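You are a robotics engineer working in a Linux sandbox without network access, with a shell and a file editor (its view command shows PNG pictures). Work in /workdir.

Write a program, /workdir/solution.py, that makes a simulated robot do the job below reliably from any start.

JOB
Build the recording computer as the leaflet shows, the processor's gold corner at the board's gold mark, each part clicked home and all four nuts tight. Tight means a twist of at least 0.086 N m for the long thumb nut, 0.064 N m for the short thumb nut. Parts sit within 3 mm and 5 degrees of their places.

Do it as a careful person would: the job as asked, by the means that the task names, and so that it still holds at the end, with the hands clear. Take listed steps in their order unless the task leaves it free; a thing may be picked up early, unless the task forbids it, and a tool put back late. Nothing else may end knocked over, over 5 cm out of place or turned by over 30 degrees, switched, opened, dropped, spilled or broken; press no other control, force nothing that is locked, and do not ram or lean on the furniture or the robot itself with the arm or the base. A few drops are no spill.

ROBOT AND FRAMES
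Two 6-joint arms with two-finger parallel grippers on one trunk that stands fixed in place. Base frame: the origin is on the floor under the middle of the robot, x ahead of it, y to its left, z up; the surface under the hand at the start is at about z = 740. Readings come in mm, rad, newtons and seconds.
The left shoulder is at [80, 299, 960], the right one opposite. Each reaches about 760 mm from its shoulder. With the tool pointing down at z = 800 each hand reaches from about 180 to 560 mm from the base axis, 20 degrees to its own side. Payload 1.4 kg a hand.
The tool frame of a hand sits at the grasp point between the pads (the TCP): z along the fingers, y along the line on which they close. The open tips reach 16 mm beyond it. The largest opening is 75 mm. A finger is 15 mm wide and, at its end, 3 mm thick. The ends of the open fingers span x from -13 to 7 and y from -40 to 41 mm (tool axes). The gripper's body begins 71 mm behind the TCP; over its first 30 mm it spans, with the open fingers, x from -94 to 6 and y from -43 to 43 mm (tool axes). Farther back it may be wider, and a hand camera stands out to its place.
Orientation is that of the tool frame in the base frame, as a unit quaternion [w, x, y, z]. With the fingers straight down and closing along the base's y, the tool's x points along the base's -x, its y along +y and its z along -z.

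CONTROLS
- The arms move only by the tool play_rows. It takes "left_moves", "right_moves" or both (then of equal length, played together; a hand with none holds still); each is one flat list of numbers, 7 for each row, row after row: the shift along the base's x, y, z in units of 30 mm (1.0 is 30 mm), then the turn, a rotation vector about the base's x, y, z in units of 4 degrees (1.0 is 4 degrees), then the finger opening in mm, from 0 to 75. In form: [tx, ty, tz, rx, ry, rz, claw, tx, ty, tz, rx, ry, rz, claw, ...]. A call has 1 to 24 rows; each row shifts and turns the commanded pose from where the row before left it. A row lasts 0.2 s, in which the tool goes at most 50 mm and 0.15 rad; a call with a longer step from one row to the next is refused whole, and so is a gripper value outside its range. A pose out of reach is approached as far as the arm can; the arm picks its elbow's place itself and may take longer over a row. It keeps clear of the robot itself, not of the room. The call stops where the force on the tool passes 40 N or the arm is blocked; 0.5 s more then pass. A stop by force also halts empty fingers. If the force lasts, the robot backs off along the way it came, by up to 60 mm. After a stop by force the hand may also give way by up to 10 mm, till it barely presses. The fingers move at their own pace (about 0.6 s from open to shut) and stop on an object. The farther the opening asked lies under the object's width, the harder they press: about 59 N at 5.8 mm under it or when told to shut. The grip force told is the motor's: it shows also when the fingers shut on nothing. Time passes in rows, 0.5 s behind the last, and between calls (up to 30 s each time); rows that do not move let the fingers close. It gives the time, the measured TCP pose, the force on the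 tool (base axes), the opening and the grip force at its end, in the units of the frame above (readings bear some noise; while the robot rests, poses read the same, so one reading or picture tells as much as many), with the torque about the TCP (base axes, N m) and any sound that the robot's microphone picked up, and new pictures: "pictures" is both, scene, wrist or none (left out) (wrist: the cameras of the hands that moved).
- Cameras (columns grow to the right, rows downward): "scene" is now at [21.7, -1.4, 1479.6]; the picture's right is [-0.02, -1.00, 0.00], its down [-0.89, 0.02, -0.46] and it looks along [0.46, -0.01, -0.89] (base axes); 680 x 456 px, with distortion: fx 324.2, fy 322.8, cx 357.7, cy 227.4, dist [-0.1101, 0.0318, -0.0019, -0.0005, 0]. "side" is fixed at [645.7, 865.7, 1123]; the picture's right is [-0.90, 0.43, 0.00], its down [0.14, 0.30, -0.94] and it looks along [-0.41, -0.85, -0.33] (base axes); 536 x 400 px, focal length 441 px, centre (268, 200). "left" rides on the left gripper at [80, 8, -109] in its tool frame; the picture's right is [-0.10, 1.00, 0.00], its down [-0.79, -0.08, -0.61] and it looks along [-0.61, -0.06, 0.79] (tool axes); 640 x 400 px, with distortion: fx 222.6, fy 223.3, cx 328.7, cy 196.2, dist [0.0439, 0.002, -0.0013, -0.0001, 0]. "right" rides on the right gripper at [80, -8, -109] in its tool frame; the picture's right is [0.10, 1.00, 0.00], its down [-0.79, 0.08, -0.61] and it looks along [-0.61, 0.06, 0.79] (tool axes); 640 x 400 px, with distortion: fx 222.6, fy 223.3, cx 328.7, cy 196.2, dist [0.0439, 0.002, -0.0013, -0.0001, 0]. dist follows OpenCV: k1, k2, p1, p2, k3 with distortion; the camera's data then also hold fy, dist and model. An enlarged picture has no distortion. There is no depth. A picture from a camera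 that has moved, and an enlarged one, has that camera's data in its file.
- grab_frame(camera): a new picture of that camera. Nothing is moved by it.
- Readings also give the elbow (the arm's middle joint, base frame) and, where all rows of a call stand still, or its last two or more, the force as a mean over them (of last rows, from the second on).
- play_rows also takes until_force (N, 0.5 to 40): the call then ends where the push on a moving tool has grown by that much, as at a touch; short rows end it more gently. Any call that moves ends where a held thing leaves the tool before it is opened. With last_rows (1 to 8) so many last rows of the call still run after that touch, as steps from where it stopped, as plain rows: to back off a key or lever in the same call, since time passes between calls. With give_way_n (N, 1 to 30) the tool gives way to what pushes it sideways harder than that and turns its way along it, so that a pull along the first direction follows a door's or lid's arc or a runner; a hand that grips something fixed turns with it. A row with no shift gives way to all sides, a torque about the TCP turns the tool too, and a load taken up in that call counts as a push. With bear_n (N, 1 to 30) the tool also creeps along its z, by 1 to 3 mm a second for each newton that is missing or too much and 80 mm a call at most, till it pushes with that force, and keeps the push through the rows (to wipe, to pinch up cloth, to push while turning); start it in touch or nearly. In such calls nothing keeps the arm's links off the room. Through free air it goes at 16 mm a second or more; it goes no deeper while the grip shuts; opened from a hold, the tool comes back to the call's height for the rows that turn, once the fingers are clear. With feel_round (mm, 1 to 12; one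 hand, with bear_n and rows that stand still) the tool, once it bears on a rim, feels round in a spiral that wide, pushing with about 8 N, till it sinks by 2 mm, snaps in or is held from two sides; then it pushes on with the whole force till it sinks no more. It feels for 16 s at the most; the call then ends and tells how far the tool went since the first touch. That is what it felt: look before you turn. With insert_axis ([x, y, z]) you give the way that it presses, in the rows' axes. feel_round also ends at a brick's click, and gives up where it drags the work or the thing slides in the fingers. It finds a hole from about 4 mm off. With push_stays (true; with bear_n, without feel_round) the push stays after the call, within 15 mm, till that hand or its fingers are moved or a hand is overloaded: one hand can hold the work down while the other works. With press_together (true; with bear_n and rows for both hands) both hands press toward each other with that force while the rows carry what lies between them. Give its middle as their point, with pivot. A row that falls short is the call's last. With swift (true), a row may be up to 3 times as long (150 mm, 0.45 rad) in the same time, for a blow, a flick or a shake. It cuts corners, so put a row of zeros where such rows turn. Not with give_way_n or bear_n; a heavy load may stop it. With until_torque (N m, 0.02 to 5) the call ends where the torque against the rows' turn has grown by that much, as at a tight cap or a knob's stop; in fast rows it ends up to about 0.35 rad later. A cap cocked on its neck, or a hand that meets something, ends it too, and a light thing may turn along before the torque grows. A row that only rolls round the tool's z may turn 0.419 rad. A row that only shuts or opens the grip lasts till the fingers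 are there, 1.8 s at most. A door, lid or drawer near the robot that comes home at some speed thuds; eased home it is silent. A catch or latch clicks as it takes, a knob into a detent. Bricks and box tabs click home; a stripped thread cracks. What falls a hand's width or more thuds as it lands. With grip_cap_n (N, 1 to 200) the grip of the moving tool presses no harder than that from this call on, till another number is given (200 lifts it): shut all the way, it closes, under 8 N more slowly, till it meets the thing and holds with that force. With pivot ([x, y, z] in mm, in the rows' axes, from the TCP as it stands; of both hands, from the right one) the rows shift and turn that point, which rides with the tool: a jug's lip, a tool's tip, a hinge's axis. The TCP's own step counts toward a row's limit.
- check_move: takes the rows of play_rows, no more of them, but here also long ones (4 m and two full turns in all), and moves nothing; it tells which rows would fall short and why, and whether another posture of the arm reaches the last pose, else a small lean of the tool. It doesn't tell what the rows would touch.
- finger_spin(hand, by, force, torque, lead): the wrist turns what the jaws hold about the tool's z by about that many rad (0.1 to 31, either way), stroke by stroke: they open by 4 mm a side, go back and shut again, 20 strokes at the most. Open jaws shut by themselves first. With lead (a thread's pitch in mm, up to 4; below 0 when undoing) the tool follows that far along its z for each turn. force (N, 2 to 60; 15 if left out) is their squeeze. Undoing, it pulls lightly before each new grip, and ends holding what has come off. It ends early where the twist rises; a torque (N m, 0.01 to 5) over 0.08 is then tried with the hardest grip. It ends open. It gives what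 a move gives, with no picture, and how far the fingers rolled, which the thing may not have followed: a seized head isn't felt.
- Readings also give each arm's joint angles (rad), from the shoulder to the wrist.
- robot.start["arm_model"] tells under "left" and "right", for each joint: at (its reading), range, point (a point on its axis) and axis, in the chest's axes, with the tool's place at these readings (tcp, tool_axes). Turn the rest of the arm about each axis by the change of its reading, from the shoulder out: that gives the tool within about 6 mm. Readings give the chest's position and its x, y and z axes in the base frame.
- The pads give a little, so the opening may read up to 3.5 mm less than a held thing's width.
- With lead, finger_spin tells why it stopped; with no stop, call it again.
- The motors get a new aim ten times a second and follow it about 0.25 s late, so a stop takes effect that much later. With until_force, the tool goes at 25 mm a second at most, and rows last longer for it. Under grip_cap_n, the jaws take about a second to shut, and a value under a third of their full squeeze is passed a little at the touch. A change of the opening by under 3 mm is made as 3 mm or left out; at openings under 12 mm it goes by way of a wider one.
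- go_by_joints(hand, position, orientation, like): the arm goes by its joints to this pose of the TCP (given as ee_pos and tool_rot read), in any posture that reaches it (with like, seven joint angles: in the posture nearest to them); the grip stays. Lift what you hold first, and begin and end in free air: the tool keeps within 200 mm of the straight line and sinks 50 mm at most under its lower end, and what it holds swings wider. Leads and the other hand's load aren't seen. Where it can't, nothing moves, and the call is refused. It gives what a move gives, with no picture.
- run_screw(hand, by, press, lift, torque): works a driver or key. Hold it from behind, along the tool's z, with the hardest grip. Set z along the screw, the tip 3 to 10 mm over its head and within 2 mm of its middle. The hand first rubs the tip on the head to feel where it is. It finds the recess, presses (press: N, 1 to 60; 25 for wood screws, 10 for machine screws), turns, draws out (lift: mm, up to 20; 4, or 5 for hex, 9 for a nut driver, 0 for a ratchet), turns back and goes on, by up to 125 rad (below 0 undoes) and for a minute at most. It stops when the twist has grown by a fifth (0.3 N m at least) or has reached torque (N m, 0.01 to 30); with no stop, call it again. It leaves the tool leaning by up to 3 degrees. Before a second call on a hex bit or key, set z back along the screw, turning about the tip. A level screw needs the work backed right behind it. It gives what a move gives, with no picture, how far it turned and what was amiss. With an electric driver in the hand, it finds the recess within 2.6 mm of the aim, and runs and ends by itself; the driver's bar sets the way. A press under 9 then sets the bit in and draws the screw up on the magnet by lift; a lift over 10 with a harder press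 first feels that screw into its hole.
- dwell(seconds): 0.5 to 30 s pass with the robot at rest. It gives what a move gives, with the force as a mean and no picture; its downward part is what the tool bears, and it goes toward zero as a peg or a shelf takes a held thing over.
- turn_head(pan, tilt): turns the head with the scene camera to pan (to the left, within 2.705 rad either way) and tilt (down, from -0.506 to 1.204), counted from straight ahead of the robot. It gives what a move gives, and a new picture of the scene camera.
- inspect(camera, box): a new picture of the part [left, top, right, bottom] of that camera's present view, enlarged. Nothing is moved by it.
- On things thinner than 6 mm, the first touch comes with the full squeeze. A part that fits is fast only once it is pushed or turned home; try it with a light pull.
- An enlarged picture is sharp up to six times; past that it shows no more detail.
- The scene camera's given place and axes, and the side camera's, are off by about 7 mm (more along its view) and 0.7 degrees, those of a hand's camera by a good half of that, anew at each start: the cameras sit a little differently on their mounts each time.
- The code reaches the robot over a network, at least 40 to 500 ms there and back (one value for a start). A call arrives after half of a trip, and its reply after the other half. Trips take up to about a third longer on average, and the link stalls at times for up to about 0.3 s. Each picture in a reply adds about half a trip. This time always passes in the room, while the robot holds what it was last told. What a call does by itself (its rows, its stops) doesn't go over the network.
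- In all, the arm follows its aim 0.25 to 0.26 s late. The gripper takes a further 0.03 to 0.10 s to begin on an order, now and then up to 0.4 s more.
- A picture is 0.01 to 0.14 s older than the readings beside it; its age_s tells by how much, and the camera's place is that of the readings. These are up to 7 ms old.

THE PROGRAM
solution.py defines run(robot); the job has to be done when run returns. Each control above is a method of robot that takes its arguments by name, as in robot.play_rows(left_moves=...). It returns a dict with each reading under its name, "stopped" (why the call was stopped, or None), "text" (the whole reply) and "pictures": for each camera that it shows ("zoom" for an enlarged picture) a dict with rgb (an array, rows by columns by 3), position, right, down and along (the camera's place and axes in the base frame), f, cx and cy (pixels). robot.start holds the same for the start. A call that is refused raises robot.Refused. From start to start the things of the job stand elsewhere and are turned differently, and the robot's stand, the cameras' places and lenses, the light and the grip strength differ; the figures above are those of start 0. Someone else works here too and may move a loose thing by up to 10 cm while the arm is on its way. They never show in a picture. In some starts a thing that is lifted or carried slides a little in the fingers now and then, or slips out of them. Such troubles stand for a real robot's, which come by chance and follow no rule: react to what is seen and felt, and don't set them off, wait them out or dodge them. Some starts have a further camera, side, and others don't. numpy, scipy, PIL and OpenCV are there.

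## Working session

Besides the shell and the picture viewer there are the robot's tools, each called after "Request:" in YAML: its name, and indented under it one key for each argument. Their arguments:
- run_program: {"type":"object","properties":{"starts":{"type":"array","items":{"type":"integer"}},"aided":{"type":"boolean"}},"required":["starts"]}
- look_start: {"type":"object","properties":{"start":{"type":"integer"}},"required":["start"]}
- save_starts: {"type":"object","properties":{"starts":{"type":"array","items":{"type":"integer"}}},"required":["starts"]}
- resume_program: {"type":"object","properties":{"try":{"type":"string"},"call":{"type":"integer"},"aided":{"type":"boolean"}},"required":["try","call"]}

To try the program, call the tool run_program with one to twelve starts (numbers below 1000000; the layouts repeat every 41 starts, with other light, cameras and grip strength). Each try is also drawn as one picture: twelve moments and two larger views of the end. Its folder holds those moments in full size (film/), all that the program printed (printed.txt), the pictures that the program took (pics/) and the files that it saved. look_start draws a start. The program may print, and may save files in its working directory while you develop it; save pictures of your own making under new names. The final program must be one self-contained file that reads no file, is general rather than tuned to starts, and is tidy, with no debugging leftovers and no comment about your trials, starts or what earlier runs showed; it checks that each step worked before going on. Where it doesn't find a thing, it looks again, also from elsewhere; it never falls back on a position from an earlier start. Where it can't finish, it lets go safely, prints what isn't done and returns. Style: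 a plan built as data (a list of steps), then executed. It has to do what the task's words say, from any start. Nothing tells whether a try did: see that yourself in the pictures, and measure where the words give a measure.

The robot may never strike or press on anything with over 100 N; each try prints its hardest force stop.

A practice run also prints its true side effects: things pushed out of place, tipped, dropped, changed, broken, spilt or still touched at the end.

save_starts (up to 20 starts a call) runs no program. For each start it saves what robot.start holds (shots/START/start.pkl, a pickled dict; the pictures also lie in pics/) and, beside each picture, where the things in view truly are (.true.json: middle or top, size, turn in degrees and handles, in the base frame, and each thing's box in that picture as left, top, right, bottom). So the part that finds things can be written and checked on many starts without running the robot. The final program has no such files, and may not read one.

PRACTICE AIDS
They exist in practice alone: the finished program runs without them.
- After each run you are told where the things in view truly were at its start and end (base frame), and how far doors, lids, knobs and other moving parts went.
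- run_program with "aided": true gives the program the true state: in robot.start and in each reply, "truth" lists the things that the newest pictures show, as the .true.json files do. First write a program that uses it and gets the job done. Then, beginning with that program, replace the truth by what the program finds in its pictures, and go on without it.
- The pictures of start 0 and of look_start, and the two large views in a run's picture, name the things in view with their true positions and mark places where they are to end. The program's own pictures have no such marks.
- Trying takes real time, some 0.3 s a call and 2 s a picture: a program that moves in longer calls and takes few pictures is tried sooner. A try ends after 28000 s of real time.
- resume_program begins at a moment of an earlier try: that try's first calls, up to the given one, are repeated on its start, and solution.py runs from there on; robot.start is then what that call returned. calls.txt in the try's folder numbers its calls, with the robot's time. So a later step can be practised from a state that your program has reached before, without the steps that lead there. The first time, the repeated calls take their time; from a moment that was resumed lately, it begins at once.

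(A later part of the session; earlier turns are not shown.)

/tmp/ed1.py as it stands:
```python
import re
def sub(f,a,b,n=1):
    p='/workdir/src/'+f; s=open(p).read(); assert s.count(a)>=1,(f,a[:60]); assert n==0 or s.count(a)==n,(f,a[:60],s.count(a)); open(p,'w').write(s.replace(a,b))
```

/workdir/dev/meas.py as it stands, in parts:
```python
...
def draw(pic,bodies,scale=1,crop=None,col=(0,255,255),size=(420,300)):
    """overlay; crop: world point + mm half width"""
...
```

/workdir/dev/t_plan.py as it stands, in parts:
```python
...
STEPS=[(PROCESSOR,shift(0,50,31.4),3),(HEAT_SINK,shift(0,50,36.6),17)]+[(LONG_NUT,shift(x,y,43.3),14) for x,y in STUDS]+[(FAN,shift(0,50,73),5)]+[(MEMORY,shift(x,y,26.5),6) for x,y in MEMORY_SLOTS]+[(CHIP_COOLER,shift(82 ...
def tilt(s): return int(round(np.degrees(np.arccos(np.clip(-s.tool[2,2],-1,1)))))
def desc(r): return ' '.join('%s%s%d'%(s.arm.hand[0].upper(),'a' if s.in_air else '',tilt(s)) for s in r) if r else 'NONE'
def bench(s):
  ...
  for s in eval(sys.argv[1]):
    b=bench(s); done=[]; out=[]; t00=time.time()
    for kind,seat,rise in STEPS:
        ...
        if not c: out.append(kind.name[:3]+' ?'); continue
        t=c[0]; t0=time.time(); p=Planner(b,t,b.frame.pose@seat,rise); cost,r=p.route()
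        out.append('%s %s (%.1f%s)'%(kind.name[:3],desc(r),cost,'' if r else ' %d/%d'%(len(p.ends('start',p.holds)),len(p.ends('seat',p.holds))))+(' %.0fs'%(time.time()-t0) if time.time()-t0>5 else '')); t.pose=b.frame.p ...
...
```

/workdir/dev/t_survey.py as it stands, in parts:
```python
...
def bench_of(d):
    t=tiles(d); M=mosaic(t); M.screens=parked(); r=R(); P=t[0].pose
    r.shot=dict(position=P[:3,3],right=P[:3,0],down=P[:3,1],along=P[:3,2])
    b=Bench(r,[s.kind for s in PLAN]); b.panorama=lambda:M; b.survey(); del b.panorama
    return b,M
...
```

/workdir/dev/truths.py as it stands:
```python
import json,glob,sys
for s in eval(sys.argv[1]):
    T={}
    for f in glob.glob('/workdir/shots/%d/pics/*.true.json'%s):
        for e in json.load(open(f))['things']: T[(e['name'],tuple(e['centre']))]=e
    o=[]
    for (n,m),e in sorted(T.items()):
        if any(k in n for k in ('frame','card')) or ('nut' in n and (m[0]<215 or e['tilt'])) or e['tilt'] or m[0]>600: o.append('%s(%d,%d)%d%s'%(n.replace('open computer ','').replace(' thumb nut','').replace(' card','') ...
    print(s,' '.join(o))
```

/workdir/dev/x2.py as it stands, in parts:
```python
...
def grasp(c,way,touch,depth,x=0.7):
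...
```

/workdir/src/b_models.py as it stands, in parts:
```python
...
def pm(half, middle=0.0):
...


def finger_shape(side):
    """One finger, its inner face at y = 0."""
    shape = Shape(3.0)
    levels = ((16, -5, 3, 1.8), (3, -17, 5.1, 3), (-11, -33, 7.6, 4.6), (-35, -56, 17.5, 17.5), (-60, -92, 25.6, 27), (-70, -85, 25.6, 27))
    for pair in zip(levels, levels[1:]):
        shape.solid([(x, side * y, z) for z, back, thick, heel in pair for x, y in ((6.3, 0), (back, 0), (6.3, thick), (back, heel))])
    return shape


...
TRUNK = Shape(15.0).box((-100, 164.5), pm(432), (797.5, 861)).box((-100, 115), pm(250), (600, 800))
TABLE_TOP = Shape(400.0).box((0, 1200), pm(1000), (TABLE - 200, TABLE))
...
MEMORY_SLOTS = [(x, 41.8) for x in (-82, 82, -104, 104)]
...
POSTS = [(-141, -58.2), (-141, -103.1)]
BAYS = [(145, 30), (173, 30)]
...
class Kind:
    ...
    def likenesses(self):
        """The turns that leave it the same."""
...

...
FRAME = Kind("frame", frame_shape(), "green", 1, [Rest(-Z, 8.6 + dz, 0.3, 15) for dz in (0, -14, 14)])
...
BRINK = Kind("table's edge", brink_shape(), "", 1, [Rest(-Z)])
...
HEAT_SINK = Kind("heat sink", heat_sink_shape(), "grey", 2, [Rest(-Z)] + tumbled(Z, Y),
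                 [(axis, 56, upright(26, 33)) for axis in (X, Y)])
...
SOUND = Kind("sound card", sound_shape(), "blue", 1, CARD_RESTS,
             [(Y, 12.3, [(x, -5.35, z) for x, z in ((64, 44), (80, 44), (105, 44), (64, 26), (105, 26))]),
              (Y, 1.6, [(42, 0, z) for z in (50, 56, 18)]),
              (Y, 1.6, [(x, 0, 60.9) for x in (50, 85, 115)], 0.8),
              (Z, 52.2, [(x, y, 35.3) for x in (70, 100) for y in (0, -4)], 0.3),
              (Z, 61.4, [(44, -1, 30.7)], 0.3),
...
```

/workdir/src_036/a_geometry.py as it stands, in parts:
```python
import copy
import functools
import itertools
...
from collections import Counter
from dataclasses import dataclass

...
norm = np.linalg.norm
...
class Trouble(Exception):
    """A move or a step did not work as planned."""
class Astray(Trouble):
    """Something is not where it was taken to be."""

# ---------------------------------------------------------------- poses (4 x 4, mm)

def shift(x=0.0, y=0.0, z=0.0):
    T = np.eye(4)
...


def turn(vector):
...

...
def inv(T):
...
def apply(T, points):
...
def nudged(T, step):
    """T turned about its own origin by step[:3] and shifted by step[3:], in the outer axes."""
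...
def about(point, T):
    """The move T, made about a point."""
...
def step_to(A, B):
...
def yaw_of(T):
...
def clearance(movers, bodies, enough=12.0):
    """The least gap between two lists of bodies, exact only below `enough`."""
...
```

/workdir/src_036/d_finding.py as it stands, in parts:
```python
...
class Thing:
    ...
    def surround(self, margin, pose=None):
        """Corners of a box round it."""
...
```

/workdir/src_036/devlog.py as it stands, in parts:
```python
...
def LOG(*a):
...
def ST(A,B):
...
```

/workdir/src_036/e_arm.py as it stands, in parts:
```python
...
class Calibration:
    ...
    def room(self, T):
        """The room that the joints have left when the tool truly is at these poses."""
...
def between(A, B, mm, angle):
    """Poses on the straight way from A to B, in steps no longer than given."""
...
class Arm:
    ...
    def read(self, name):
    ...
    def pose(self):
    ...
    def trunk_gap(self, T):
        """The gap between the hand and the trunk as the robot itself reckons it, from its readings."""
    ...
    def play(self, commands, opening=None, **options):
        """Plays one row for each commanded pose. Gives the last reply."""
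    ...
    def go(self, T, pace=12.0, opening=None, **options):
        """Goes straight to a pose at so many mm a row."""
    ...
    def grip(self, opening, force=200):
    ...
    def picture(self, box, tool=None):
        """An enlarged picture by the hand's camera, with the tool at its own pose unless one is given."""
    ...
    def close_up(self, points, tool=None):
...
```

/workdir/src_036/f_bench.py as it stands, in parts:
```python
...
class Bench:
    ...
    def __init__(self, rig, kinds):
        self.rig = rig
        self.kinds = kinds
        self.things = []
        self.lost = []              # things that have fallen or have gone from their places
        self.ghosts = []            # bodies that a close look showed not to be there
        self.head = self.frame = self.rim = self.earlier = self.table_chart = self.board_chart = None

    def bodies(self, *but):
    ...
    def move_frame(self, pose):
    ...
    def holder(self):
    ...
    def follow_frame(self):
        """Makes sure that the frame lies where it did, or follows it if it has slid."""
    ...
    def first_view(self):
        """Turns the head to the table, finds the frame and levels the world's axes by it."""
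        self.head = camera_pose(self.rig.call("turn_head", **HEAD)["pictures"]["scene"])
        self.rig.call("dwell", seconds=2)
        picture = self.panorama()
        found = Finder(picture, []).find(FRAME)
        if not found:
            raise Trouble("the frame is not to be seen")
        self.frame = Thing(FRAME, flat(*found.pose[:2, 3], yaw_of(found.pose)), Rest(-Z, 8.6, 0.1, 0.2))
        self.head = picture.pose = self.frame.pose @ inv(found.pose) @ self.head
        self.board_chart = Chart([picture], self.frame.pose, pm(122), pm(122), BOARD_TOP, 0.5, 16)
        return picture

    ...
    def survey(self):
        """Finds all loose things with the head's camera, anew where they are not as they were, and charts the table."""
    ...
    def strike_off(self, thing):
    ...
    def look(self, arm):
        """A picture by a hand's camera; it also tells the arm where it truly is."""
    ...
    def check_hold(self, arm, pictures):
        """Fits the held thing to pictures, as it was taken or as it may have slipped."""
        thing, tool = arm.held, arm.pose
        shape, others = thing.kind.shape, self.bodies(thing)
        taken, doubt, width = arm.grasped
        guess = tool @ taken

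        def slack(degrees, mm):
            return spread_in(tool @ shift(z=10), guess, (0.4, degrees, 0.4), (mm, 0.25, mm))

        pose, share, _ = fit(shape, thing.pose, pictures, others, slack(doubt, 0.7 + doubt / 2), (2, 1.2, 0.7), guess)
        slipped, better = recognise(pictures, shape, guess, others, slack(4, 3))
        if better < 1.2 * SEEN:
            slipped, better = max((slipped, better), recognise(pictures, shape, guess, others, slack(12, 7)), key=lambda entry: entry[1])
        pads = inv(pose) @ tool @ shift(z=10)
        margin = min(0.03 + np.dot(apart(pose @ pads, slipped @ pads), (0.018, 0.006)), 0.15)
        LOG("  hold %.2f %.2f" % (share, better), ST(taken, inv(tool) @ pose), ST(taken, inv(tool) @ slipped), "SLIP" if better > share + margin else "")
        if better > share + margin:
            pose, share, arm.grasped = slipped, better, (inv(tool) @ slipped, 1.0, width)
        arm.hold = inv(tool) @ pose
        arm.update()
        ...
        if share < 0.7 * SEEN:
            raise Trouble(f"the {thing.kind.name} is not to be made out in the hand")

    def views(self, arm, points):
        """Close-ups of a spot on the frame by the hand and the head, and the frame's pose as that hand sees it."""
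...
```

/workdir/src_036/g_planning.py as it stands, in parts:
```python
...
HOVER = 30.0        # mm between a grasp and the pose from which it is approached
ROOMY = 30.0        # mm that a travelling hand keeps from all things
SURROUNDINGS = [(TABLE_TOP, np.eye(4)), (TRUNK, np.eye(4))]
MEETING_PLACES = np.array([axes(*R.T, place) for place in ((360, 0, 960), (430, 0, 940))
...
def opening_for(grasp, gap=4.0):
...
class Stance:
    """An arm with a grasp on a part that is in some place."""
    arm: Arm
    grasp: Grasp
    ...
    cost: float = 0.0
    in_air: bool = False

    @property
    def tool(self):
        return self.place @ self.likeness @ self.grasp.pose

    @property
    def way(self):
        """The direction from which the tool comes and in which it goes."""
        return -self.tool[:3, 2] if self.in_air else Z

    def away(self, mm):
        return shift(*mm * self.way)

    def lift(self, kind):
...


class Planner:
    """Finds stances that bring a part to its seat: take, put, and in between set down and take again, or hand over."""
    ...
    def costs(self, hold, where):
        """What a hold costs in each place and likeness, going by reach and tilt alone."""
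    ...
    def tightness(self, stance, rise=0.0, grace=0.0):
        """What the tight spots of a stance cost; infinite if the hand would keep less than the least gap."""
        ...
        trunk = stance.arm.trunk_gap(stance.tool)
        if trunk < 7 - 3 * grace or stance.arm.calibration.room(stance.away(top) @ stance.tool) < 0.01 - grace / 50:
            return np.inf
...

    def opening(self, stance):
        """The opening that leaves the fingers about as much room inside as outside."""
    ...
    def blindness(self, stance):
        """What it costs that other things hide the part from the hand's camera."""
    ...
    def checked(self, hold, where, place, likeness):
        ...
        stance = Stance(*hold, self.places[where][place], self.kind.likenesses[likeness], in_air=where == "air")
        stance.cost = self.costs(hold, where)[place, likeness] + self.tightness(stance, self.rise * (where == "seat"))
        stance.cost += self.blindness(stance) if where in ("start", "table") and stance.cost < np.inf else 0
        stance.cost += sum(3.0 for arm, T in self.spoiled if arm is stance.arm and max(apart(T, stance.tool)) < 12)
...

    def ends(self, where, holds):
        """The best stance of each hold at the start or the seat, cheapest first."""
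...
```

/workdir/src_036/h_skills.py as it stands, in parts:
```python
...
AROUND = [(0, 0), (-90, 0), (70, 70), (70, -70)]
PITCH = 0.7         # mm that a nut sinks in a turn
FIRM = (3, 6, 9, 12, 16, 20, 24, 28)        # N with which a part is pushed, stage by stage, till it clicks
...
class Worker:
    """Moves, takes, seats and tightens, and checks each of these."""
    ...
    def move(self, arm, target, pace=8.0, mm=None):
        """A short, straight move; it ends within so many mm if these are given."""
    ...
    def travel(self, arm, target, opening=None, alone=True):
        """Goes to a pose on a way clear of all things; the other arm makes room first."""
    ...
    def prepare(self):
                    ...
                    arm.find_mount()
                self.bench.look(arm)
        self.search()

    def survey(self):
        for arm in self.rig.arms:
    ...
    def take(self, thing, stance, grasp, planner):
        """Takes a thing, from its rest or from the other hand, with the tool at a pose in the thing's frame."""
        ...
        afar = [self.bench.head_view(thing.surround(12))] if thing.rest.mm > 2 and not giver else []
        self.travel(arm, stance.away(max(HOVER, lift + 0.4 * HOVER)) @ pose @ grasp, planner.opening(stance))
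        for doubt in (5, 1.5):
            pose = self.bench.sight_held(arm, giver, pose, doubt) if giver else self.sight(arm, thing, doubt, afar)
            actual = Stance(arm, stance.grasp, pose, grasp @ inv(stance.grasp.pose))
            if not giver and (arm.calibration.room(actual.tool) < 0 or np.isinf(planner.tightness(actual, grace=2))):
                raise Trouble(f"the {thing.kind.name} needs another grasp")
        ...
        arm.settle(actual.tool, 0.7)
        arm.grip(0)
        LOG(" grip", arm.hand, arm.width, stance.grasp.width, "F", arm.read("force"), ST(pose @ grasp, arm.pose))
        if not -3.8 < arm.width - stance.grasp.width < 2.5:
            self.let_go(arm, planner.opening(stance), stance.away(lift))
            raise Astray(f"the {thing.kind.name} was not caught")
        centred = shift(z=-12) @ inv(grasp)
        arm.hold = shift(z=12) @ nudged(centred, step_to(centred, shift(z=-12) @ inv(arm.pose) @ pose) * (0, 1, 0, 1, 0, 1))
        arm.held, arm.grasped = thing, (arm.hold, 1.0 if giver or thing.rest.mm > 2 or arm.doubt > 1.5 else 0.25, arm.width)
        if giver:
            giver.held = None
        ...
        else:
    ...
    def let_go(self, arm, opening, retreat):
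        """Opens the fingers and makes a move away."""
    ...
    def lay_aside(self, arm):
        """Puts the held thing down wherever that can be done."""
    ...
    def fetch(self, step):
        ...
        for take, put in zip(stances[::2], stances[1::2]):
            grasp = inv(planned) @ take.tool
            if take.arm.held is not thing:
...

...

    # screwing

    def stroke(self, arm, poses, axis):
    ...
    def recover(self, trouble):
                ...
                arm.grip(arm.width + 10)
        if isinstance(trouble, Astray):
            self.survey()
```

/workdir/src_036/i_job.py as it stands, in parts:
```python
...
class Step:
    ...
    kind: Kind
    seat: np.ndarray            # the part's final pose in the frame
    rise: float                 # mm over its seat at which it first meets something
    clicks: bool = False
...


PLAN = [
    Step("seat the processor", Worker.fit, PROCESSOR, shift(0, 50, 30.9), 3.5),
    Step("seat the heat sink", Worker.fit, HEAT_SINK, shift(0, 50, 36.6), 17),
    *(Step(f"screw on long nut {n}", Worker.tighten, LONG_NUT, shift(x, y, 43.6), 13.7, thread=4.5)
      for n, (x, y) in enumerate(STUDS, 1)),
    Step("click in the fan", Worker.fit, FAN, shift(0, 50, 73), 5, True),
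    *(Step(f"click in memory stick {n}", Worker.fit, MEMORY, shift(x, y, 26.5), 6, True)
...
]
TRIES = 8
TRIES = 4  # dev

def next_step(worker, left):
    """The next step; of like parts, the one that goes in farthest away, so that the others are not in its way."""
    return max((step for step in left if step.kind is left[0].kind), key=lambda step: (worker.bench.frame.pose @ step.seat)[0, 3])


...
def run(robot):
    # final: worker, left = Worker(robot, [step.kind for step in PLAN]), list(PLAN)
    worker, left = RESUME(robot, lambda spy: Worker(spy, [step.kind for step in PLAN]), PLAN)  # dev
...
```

```bash
cd /workdir; cat > /tmp/e1.py <<'EOF'
exec(open('/tmp/ed1.py').read())
sub('b_models.py','[(x, 0, 60.9) for x in (50, 85, 115)], 0.8)','[(x, 0, 61.4) for x in (50, 85, 115)], 1.2)')
sub('a_geometry.py','from dataclasses import dataclass','from dataclasses import dataclass, replace')
sub('a_geometry.py','import copy\n','import contextlib\nimport copy\n')
sub('a_geometry.py','''

# ---------------------------------------------------------------- poses''','''

class Unseen(Astray):
    """The part in a hand is not to be made out."""


# ---------------------------------------------------------------- poses''')
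sub('f_bench.py','''raise Trouble(f"the {thing.kind.name} is not to be made out in the hand")''','''raise Unseen(f"the {thing.kind.name} is not to be made out in the hand")''')
sub('g_planning.py','''    in_air: bool = False

    @property
    def tool(self):
        return self.place @ self.likeness @ self.grasp.pose
''','''    in_air: bool = False
    lean: float = 0.0           # rad by which the tool leans across the part, until that is drawn out of its rack

    @property
    def square(self):
        """The tool's pose without the lean."""
        return self.place @ self.likeness @ self.grasp.pose

    @property
    def tool(self):
        return self.square @ about((0, 0, 12), turn(X * self.lean)) if self.lean else self.square
''')
sub('g_planning.py','''        if trunk < 7 - 3 * grace or''','''        if trunk < TRUNK_GAP - 1.5 * grace or''')
sub('g_planning.py','''SURROUNDINGS = [''','''TRUNK_GAP = 4.0
SURROUNDINGS = [''')
sub('g_planning.py','''        stance.cost = self.costs(hold, where)[place, likeness] + self.tightness(stance, self.rise * (where == "seat"))
''','''        if where == "start" and self.kind is SOUND and self.thing.rest is SOUND.rests[0] and apply(hold[1].pose, 16 * Z)[2] > 51:
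            while abs(stance.lean) < 0.2 and stance.arm.trunk_gap(stance.tool) < TRUNK_GAP + 2:
                stance.lean += 0.08 * np.sign(stance.square[0, 1])
        stance.cost = self.costs(hold, where)[place, likeness] + self.tightness(stance, self.rise * (where == "seat"))
        stance.cost += 15 * abs(stance.lean)
''')
sub('h_skills.py','''        self.travel(arm, stance.away(max(HOVER, lift + 0.4 * HOVER)) @ pose @ grasp, planner.opening(stance))
''','''        actual = replace(stance, place=pose, likeness=grasp @ inv(stance.grasp.pose))
        self.travel(arm, stance.away(max(HOVER, lift + 0.4 * HOVER)) @ actual.tool, planner.opening(stance))
''')
sub('h_skills.py','''            actual = Stance(arm, stance.grasp, pose, grasp @ inv(stance.grasp.pose))
''','''            actual.place = pose
''')
sub('h_skills.py','''        arm.grip(0)
        LOG(" grip", arm.hand, arm.width, stance.grasp.width, "F", arm.read("force"), ST(pose @ grasp, arm.pose))
        if not -3.8 < arm.width - stance.grasp.width < 2.5:
            self.let_go(arm, planner.opening(stance), stance.away(lift))
            raise Astray(f"the {thing.kind.name} was not caught")
        centred = shift(z=-12) @ inv(grasp)
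        arm.hold = shift(z=12) @ nudged(centred, step_to(centred, shift(z=-12) @ inv(arm.pose) @ pose) * (0, 1, 0, 1, 0, 1))
        arm.held, arm.grasped = thing, (arm.hold, 1.0 if giver or thing.rest.mm > 2 or arm.doubt > 1.5 else 0.25, arm.width)
''','''        arm.grip(0, 12 if stance.lean else 200)
        centred = shift(z=-12) @ inv(grasp)
        arm.hold = shift(z=12) @ nudged(centred, step_to(centred, shift(z=-12) @ inv(arm.pose) @ pose) * (0, 1, 0, 1, 0, 1))
        if stance.lean:
            arm.go(shift(z=16) @ actual.tool, 2)
            LOG("  drawn", np.degrees(stance.lean), arm.width, arm.read("force"), ST(actual.tool, arm.pose))
            arm.grip(0)
        LOG(" grip", arm.hand, arm.width, stance.grasp.width, "F", arm.read("force"), ST(pose @ grasp, arm.pose))
        if not -min(3.8, 0.75 * stance.grasp.width) < arm.width - stance.grasp.width < 2.5:
            self.let_go(arm, planner.opening(stance), stance.away(lift))
            raise Astray(f"the {thing.kind.name} was not caught")
        unsure = giver or stance.lean or thing.rest.mm > 2 or arm.doubt > 1.5
        arm.held, arm.grasped = thing, (arm.hold, 1.0 if unsure else 0.25, arm.width)
''')
sub('h_skills.py','grasp = inv(planned) @ take.tool','grasp = inv(planned) @ take.square')
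sub('h_skills.py','''        self.bench.look(arm)
        self.bench.check_hold(arm, [arm.close_up(thing.surround(8))])
        self.move(arm, shift(z=4)''','''        self.bench.look(arm)
        with contextlib.suppress(Unseen):
            self.bench.check_hold(arm, [arm.close_up(thing.surround(8))])
        self.move(arm, shift(z=4)''')
sub('h_skills.py','''        if isinstance(trouble, Astray):
            self.survey()''','''        holder = self.bench.holder()
        if isinstance(trouble, Unseen) and holder:
            thing = holder.held
            self.lay_aside(holder)
            self.bench.strike_off(thing)
        if isinstance(trouble, Astray):
            self.survey()''')
sub('h_skills.py','''    # screwing
''','''    def draw(self, step):
        """Draws the frame a little by its heat sink, if some seats lie too near to the trunk or too far from it."""
        bench = self.bench
        bench.follow_frame()
        ahead = apply(bench.frame.pose, [(x, y, 0) for x, y in OUTER_SEATS])[:, 0]
        wanted = (EASY[0] - ahead.min()) * (ahead.min() < EASY[0] - 12) + (EASY[1] - ahead.max()) * (ahead.max() > EASY[1] + 12)
        wanted = np.clip(bench.frame.pose[0, 3] + wanted, *pm(DRAW, bench.home)) - bench.frame.pose[0, 3]
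        loose = [thing.body for thing in bench.things[1:] if thing.seat is None and thing.kind is not BRINK]
        way = next((shift(mm) for mm in wanted * np.linspace(1, 0.3, 8)
                    if abs(mm) > 8 and clearance([(FRAME.shape, shift(mm) @ bench.frame.pose)], loose) > 10), None)
        LOG("draw", ahead.min(), ahead.max(), wanted, way is not None and way[0, 3])
        if way is None:
            return
        handle = next(thing for thing in bench.things if thing.kind is step.kind)
        planner = Planner(bench, handle, handle.pose, 0, self.spoiled)
        stance = next((s for s in planner.ends("seat", planner.holds) if s.arm.calibration.room(way @ s.tool) > 0.1), None)
        if not stance:
            return
        arm, self.attempt, grasp = stance.arm, (stance.arm, stance.tool), inv(bench.frame.pose) @ stance.tool
        self.travel(arm, shift(z=stance.lift(step.kind) + 0.4 * HOVER) @ stance.tool, planner.opening(stance))
        tool = bench.views(arm, handle.surround(10))[1] @ grasp
        self.move(arm, tool, 6, 1.0)
        arm.grip(0)
        LOG("  drawn", arm.width, arm.read("force"), ST(tool, arm.pose))
        arm.go(way @ tool, 2)
        for _ in range(4):
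            LOG("  drawn", arm.width, arm.read("force"), ST(tool, arm.pose))
            short = (way @ tool - arm.pose)[0, 3]
            if short * np.sign(way[0, 3]) < 6 or norm(arm.read("force")) > 30:
                break
            arm.play(between(arm.command, shift(short / 2) @ arm.command, 1.5, 1))
        LOG("  drawn", arm.width, arm.read("force"), ST(tool, arm.pose))
        arm.play(between(arm.command, arm.reading, 6, 0.02))
        bench.move_frame(shift((arm.pose - tool)[0, 3]) @ bench.frame.pose)
        self.let_go(arm, 75, shift(z=stance.lift(step.kind) + 0.4 * HOVER))
        self.survey()
        LOG("drawn by", bench.frame.pose[0, 3] - bench.home)

    # screwing
''')
sub('h_skills.py','''PITCH = 0.7 ''','''OUTER_SEATS = MEMORY_SLOTS + POSTS + BAYS + [(-80, -108)]
EASY = 245, 600     # the span of x in which seats are easily reached
DRAW = 36.0         # mm by which the frame may be drawn from where it stood
PITCH = 0.7 ''')
sub('f_bench.py','self.head = self.frame = self.rim =','self.head = self.frame = self.home = self.rim =')
sub('f_bench.py','''        self.head = picture.pose = self.frame.pose @ inv(found.pose) @ self.head
''','''        self.head = picture.pose = self.frame.pose @ inv(found.pose) @ self.head
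        self.home = self.frame.pose[0, 3]
''')
sub('i_job.py','''    Step("click in the fan"''','''    Step("bring the frame into easy reach", Worker.draw, HEAT_SINK),
    Step("click in the fan"''')
sub('i_job.py','''    seat: np.ndarray            # the part's final pose in the frame
    rise: float                 # mm''','''    seat: np.ndarray = None     # the part's final pose in the frame
    rise: float = 0.0           # mm''')
sub('i_job.py','''    return max((step for step in left if step.kind is left[0].kind), key=lambda step: (worker.bench.frame.pose @ step.seat)[0, 3])
''','''    like = list(itertools.takewhile(lambda step: step.kind is left[0].kind, left))
    return like[0] if len(like) == 1 else max(like, key=lambda step: (worker.bench.frame.pose @ step.seat)[0, 3])
''')
sub('i_job.py','[step.kind for step in PLAN]','PARTS',2)
sub('i_job.py','''TRIES = 8
''','''PARTS = [step.kind for step in PLAN if step.seat is not None]
TRIES = 8
''')
EOF
python /tmp/e1.py; cd dev; sed -i 's/\[s.kind for s in PLAN\]/PARTS/' t_survey.py; python - <<'EOF'
s=open('t_plan.py').read()
s=s.replace("tilt(s)) for s in r)","tilt(s))+('~%.0f'%np.degrees(s.lean) if s.lean else '') for s in r)")
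s=s.replace("    b=bench(s); done=[]","    b=bench(s); b.frame.pose=shift(float(os.environ.get('DX',0)))@b.frame.pose; done=[]")
s=s.replace("t0=time.time(); p=Planner","\n        if len(sys.argv)>2 and kind.name[:3] not in sys.argv[2]: t.pose=b.frame.pose@seat; done.append(t); continue\n        t0=time.time(); p=Planner")
open('t_plan.py','w').write(s)
EOF
(python t_plan.py "[18,14]" gra,sou,sho,dri,pro; DX=-36 python t_plan.py "[18,14]" gra,sou,sho,dri,pro) > /tmp/p1.txt 2>&1 & (DX=36 python t_plan.py "[3,2,12]" sou,sho;  python t_plan.py "[10,11]" sou) ; wait; cat /tmp/p1.txt
```

```text
3 [363. 136.] -4 17s sou L14~14 L0 (12.4) | sho R0 R0 (0.0) 12s tw L0/195 | sho ?
2 [349. 146.] -94 16s sou L25 La49 Ra48 R30 (6.6) 5s | sho L30 L30 (1.9) tw L0/195 | sho L15 L15 (0.9) tw L0/195
12 [348. 100.] -99 10s sou L27 La49 Ra48 R30 (6.3) 6s | sho R0 R0 L0 L0 (2.3) tw L0/195 | sho ?
10 [407.  47.] -88 6s sou L15 L15 (1.5) 6s
11 [339. -15.] -86 3s sou L15 L15 (2.0) | sho ?
18 [525.  38.] 167 49s pro R0 R0 L15 L15 (3.9) | gra L30 L30 (0.7) | sou L30 L30 (0.7) 6s | sho R30 R45 R15 R75 (12.1) 13s tw NONE | sho L45 L45 (3.6) tw L45/30 | dri R15 R15 (0.2) 9s | dri R60 Ra31 La58 L15 (6.6) 9s
14 [509. 174.] -79 36s pro NONE (inf 0/15) | gra L45 L45 R30 Ra41 La56 L0 (7.4) 12s | sou L30 La77 Ra53 R45 (7.3) 5s | sho R1 R0 L45 L45 (5.7) tw L0/195 | sho L30 L30 (1.6) tw L0/195 | dri R75 Ra74 La54 L45 (6.7) | dri R45 R45 (1.7)
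18 [489.  38.] 167 49s pro R0 R0 L0 L0 (3.5) | gra L30 L30 (0.7) 6s | sou L30 L30 (0.7) 7s | sho R30 R45 R30 R60 (9.1) 8s tw L45/75 | sho L45 L45 (3.6) tw L45/75 | dri R15 R15 (0.2) 10s | dri R60 Ra31 La58 L15 (6.6) 9s
14 [473. 174.] -79 55s pro NONE (inf 0/21) | gra L45 L45 R30 Ra41 La56 L0 (7.4) 12s | sou L1 La49 Ra51 R45 (7.8) 22s | sho R1 R0 L45 L45 (5.7) tw L0/195 | sho L30 L30 (1.6) tw L0/195 | dri R75 Ra74 La54 L45 (6.7) 6s | dri R45 R45 (1.7)
```

```bash
cd /workdir/dev; cat > t_why.py <<'EOF'
"""t_why.py LAYOUT KIND [start|seat]: which limit rules out which stance"""
from t_plan import *
from collections import Counter
b=bench(int(sys.argv[1])); where=sys.argv[3] if len(sys.argv)>3 else 'start'
kind,seat,rise=[s for s in STEPS if s[0].name.startswith(sys.argv[2])][int(os.environ.get('N',0))]; t=[t for t in b.things if t.kind is kind][int(os.environ.get('K',0))]
p=Planner(b,t,b.frame.pose@seat,rise); names={id(x.kind.shape):x.kind.name for x in b.things}; names[id(TRUNK)]='trunk'; names[id(TABLE_TOP)]='table'
print(t.middle,np.degrees(yaw_of(t.pose))); rows=[]
for hold in p.holds:
    c=p.costs(hold,where)[0]
    for k in np.flatnonzero(np.isfinite(c)):
        s=Stance(*hold,p.places[where][0],kind.likenesses[k]); B=s.arm.bodies(s.tool,opening_for(s.grasp,3))
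        g=min((clearance([m],[o],12),['f','f','palm','wrist','fore'][i],names[id(o[0])]) for i,m in enumerate(B) for o in p.obstacles)
        rows.append((-min(g[0],s.arm.trunk_gap(s.tool)),s.arm.hand[0],tilt(s),'room %.2f'%s.arm.calibration.room(s.tool),'top %.2f'%s.arm.calibration.room(shift(z=42)@s.tool),'gap %.1f %s-%s'%g,'trunk %.0f'%s.arm.trunk_gap(s.tool),apply(s.grasp.pose,[.7,0,12]).round(),'c%.1f t%.1f b%.1f'%(c[k],p.tightness(s),p.blindness(s))))
for r in sorted(rows,key=lambda r:r[0])[:14]: print(*r[1:])
print(len(rows))
EOF
python t_why.py 14 pro; grep -m3 -E "route|grip" ../runs/035_start14/log.txt; python t_why.py 3 sou
```

```text
[ 665.97 -166.27  769.07] -78.86968822304387
r 60 room 0.82 top 0.82 gap -0.1 f-drive trunk 30 [0. 0. 8.] c0.8 tinf b0.0
r 60 room 0.82 top 0.82 gap -0.4 f-drive trunk 30 [0. 0. 6.] c0.8 tinf b0.0
r 60 room 0.82 top 0.82 gap -0.6 f-drive trunk 30 [0. 0. 4.] c0.8 tinf b0.0
r 60 room 0.82 top 0.83 gap -1.2 f-drive trunk 30 [ 0.  0. -2.] c0.8 tinf b0.0
r 60 room 0.82 top 0.83 gap -1.2 f-drive trunk 30 [0. 0. 1.] c0.8 tinf b0.0
r 45 room 0.58 top 0.55 gap -1.4 f-drive trunk 30 [0. 0. 7.] c0.4 tinf b0.0
r 45 room 0.58 top 0.55 gap -1.4 f-drive trunk 30 [0. 0. 6.] c0.4 tinf b0.0
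r 45 room 0.58 top 0.56 gap -1.5 f-drive trunk 30 [0. 0. 4.] c0.4 tinf b0.0
r 45 room 0.58 top 0.56 gap -1.5 f-drive trunk 30 [0. 0. 1.] c0.4 tinf b0.0
r 45 room 0.58 top 0.56 gap -1.6 f-drive trunk 30 [ 0.  0. -2.] c0.4 tinf b0.0
10
route 5.1 ['r45', 'r45', 'l0', 'l0'] @56/71 cpu25
 grip right 38.8 40 F [-0.2  1.   0.2] [-0.2 0.2 -0.3|0.6 -0.6 -0.0] @70/91 cpu26
 grip left 37.8 40 F [ 3.2 -3.5  0.2] [-0.1 0.0 -0.3|0.4 -0.4 0.6] @98/139 cpu28
[198.5  424.97 779.54] -77.55838570610894
l 15 room 0.20 top 0.20 gap 12.0 f-card rack trunk -2 [42.  0. 56.] c0.1 tinf b0.0
l 0 room 0.25 top 0.20 gap 12.0 f-card rack trunk -3 [115.   0.  61.] c0.0 tinf b0.0
l 0 room 0.22 top 0.22 gap 8.1 f-trunk trunk -4 [42.  0. 56.] c0.0 tinf b0.0
l 30 room 0.18 top 0.18 gap 12.0 f-card rack trunk -5 [50.  0. 61.] c0.3 tinf b0.0
l 15 room 0.20 top 0.20 gap 8.0 f-trunk trunk -6 [50.  0. 61.] c0.0 tinf b0.0
l 0 room 0.15 top 0.15 gap 9.0 f-trunk trunk -7 [50.  0. 61.] c0.2 tinf b0.0
l 0 room 0.25 top 0.20 gap 12.0 f-card rack trunk -7 [85.  0. 61.] c0.0 tinf b0.0
r 60 room 0.27 top 0.26 gap 0.9 palm-frame trunk -8 [105.  -5.  44.] c0.8 tinf b0.0
l 0 room 0.11 top 0.11 gap 9.7 f-trunk trunk -8 [42.  0. 56.] c0.4 tinf b0.0
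l 45 room 0.35 top 0.34 gap 5.1 palm-frame trunk -9 [105.  -5.  44.] c0.4 tinf b0.0
l 45 room 0.35 top 0.35 gap -7.7 palm-frame trunk -9 [105.  -5.  26.] c0.4 tinf b0.0
l 0 room 0.26 top 0.25 gap 8.0 f-trunk trunk -9 [115.   0.  61.] c0.0 tinf b0.0
l 30 room 0.28 top 0.25 gap 5.4 palm-trunk trunk -9 [50.  0. 61.] c0.2 tinf b0.0
l 45 room 0.09 top 0.09 gap 4.9 palm-trunk trunk -10 [105.  -5.  44.] c1.0 tinf b0.0
69
```

```bash
cd /workdir; cat > /tmp/e1.py <<'EOF'
exec(open('/tmp/ed1.py').read())
sub('b_models.py','(-35, -56, 17.5, 17.5), (-60, -92, 25.6, 27), (-70, -85, 25.6, 27))','(-35, -56, 17, 16), (-60, -92, 25, 26), (-70, -85, 25, 26))')
EOF
python /tmp/e1.py; python -m pyflakes src/*.py 2>/dev/null | grep -v -E "may be undefined|unable to detect" | head; python build.py dev
```

```text
(no output)
```

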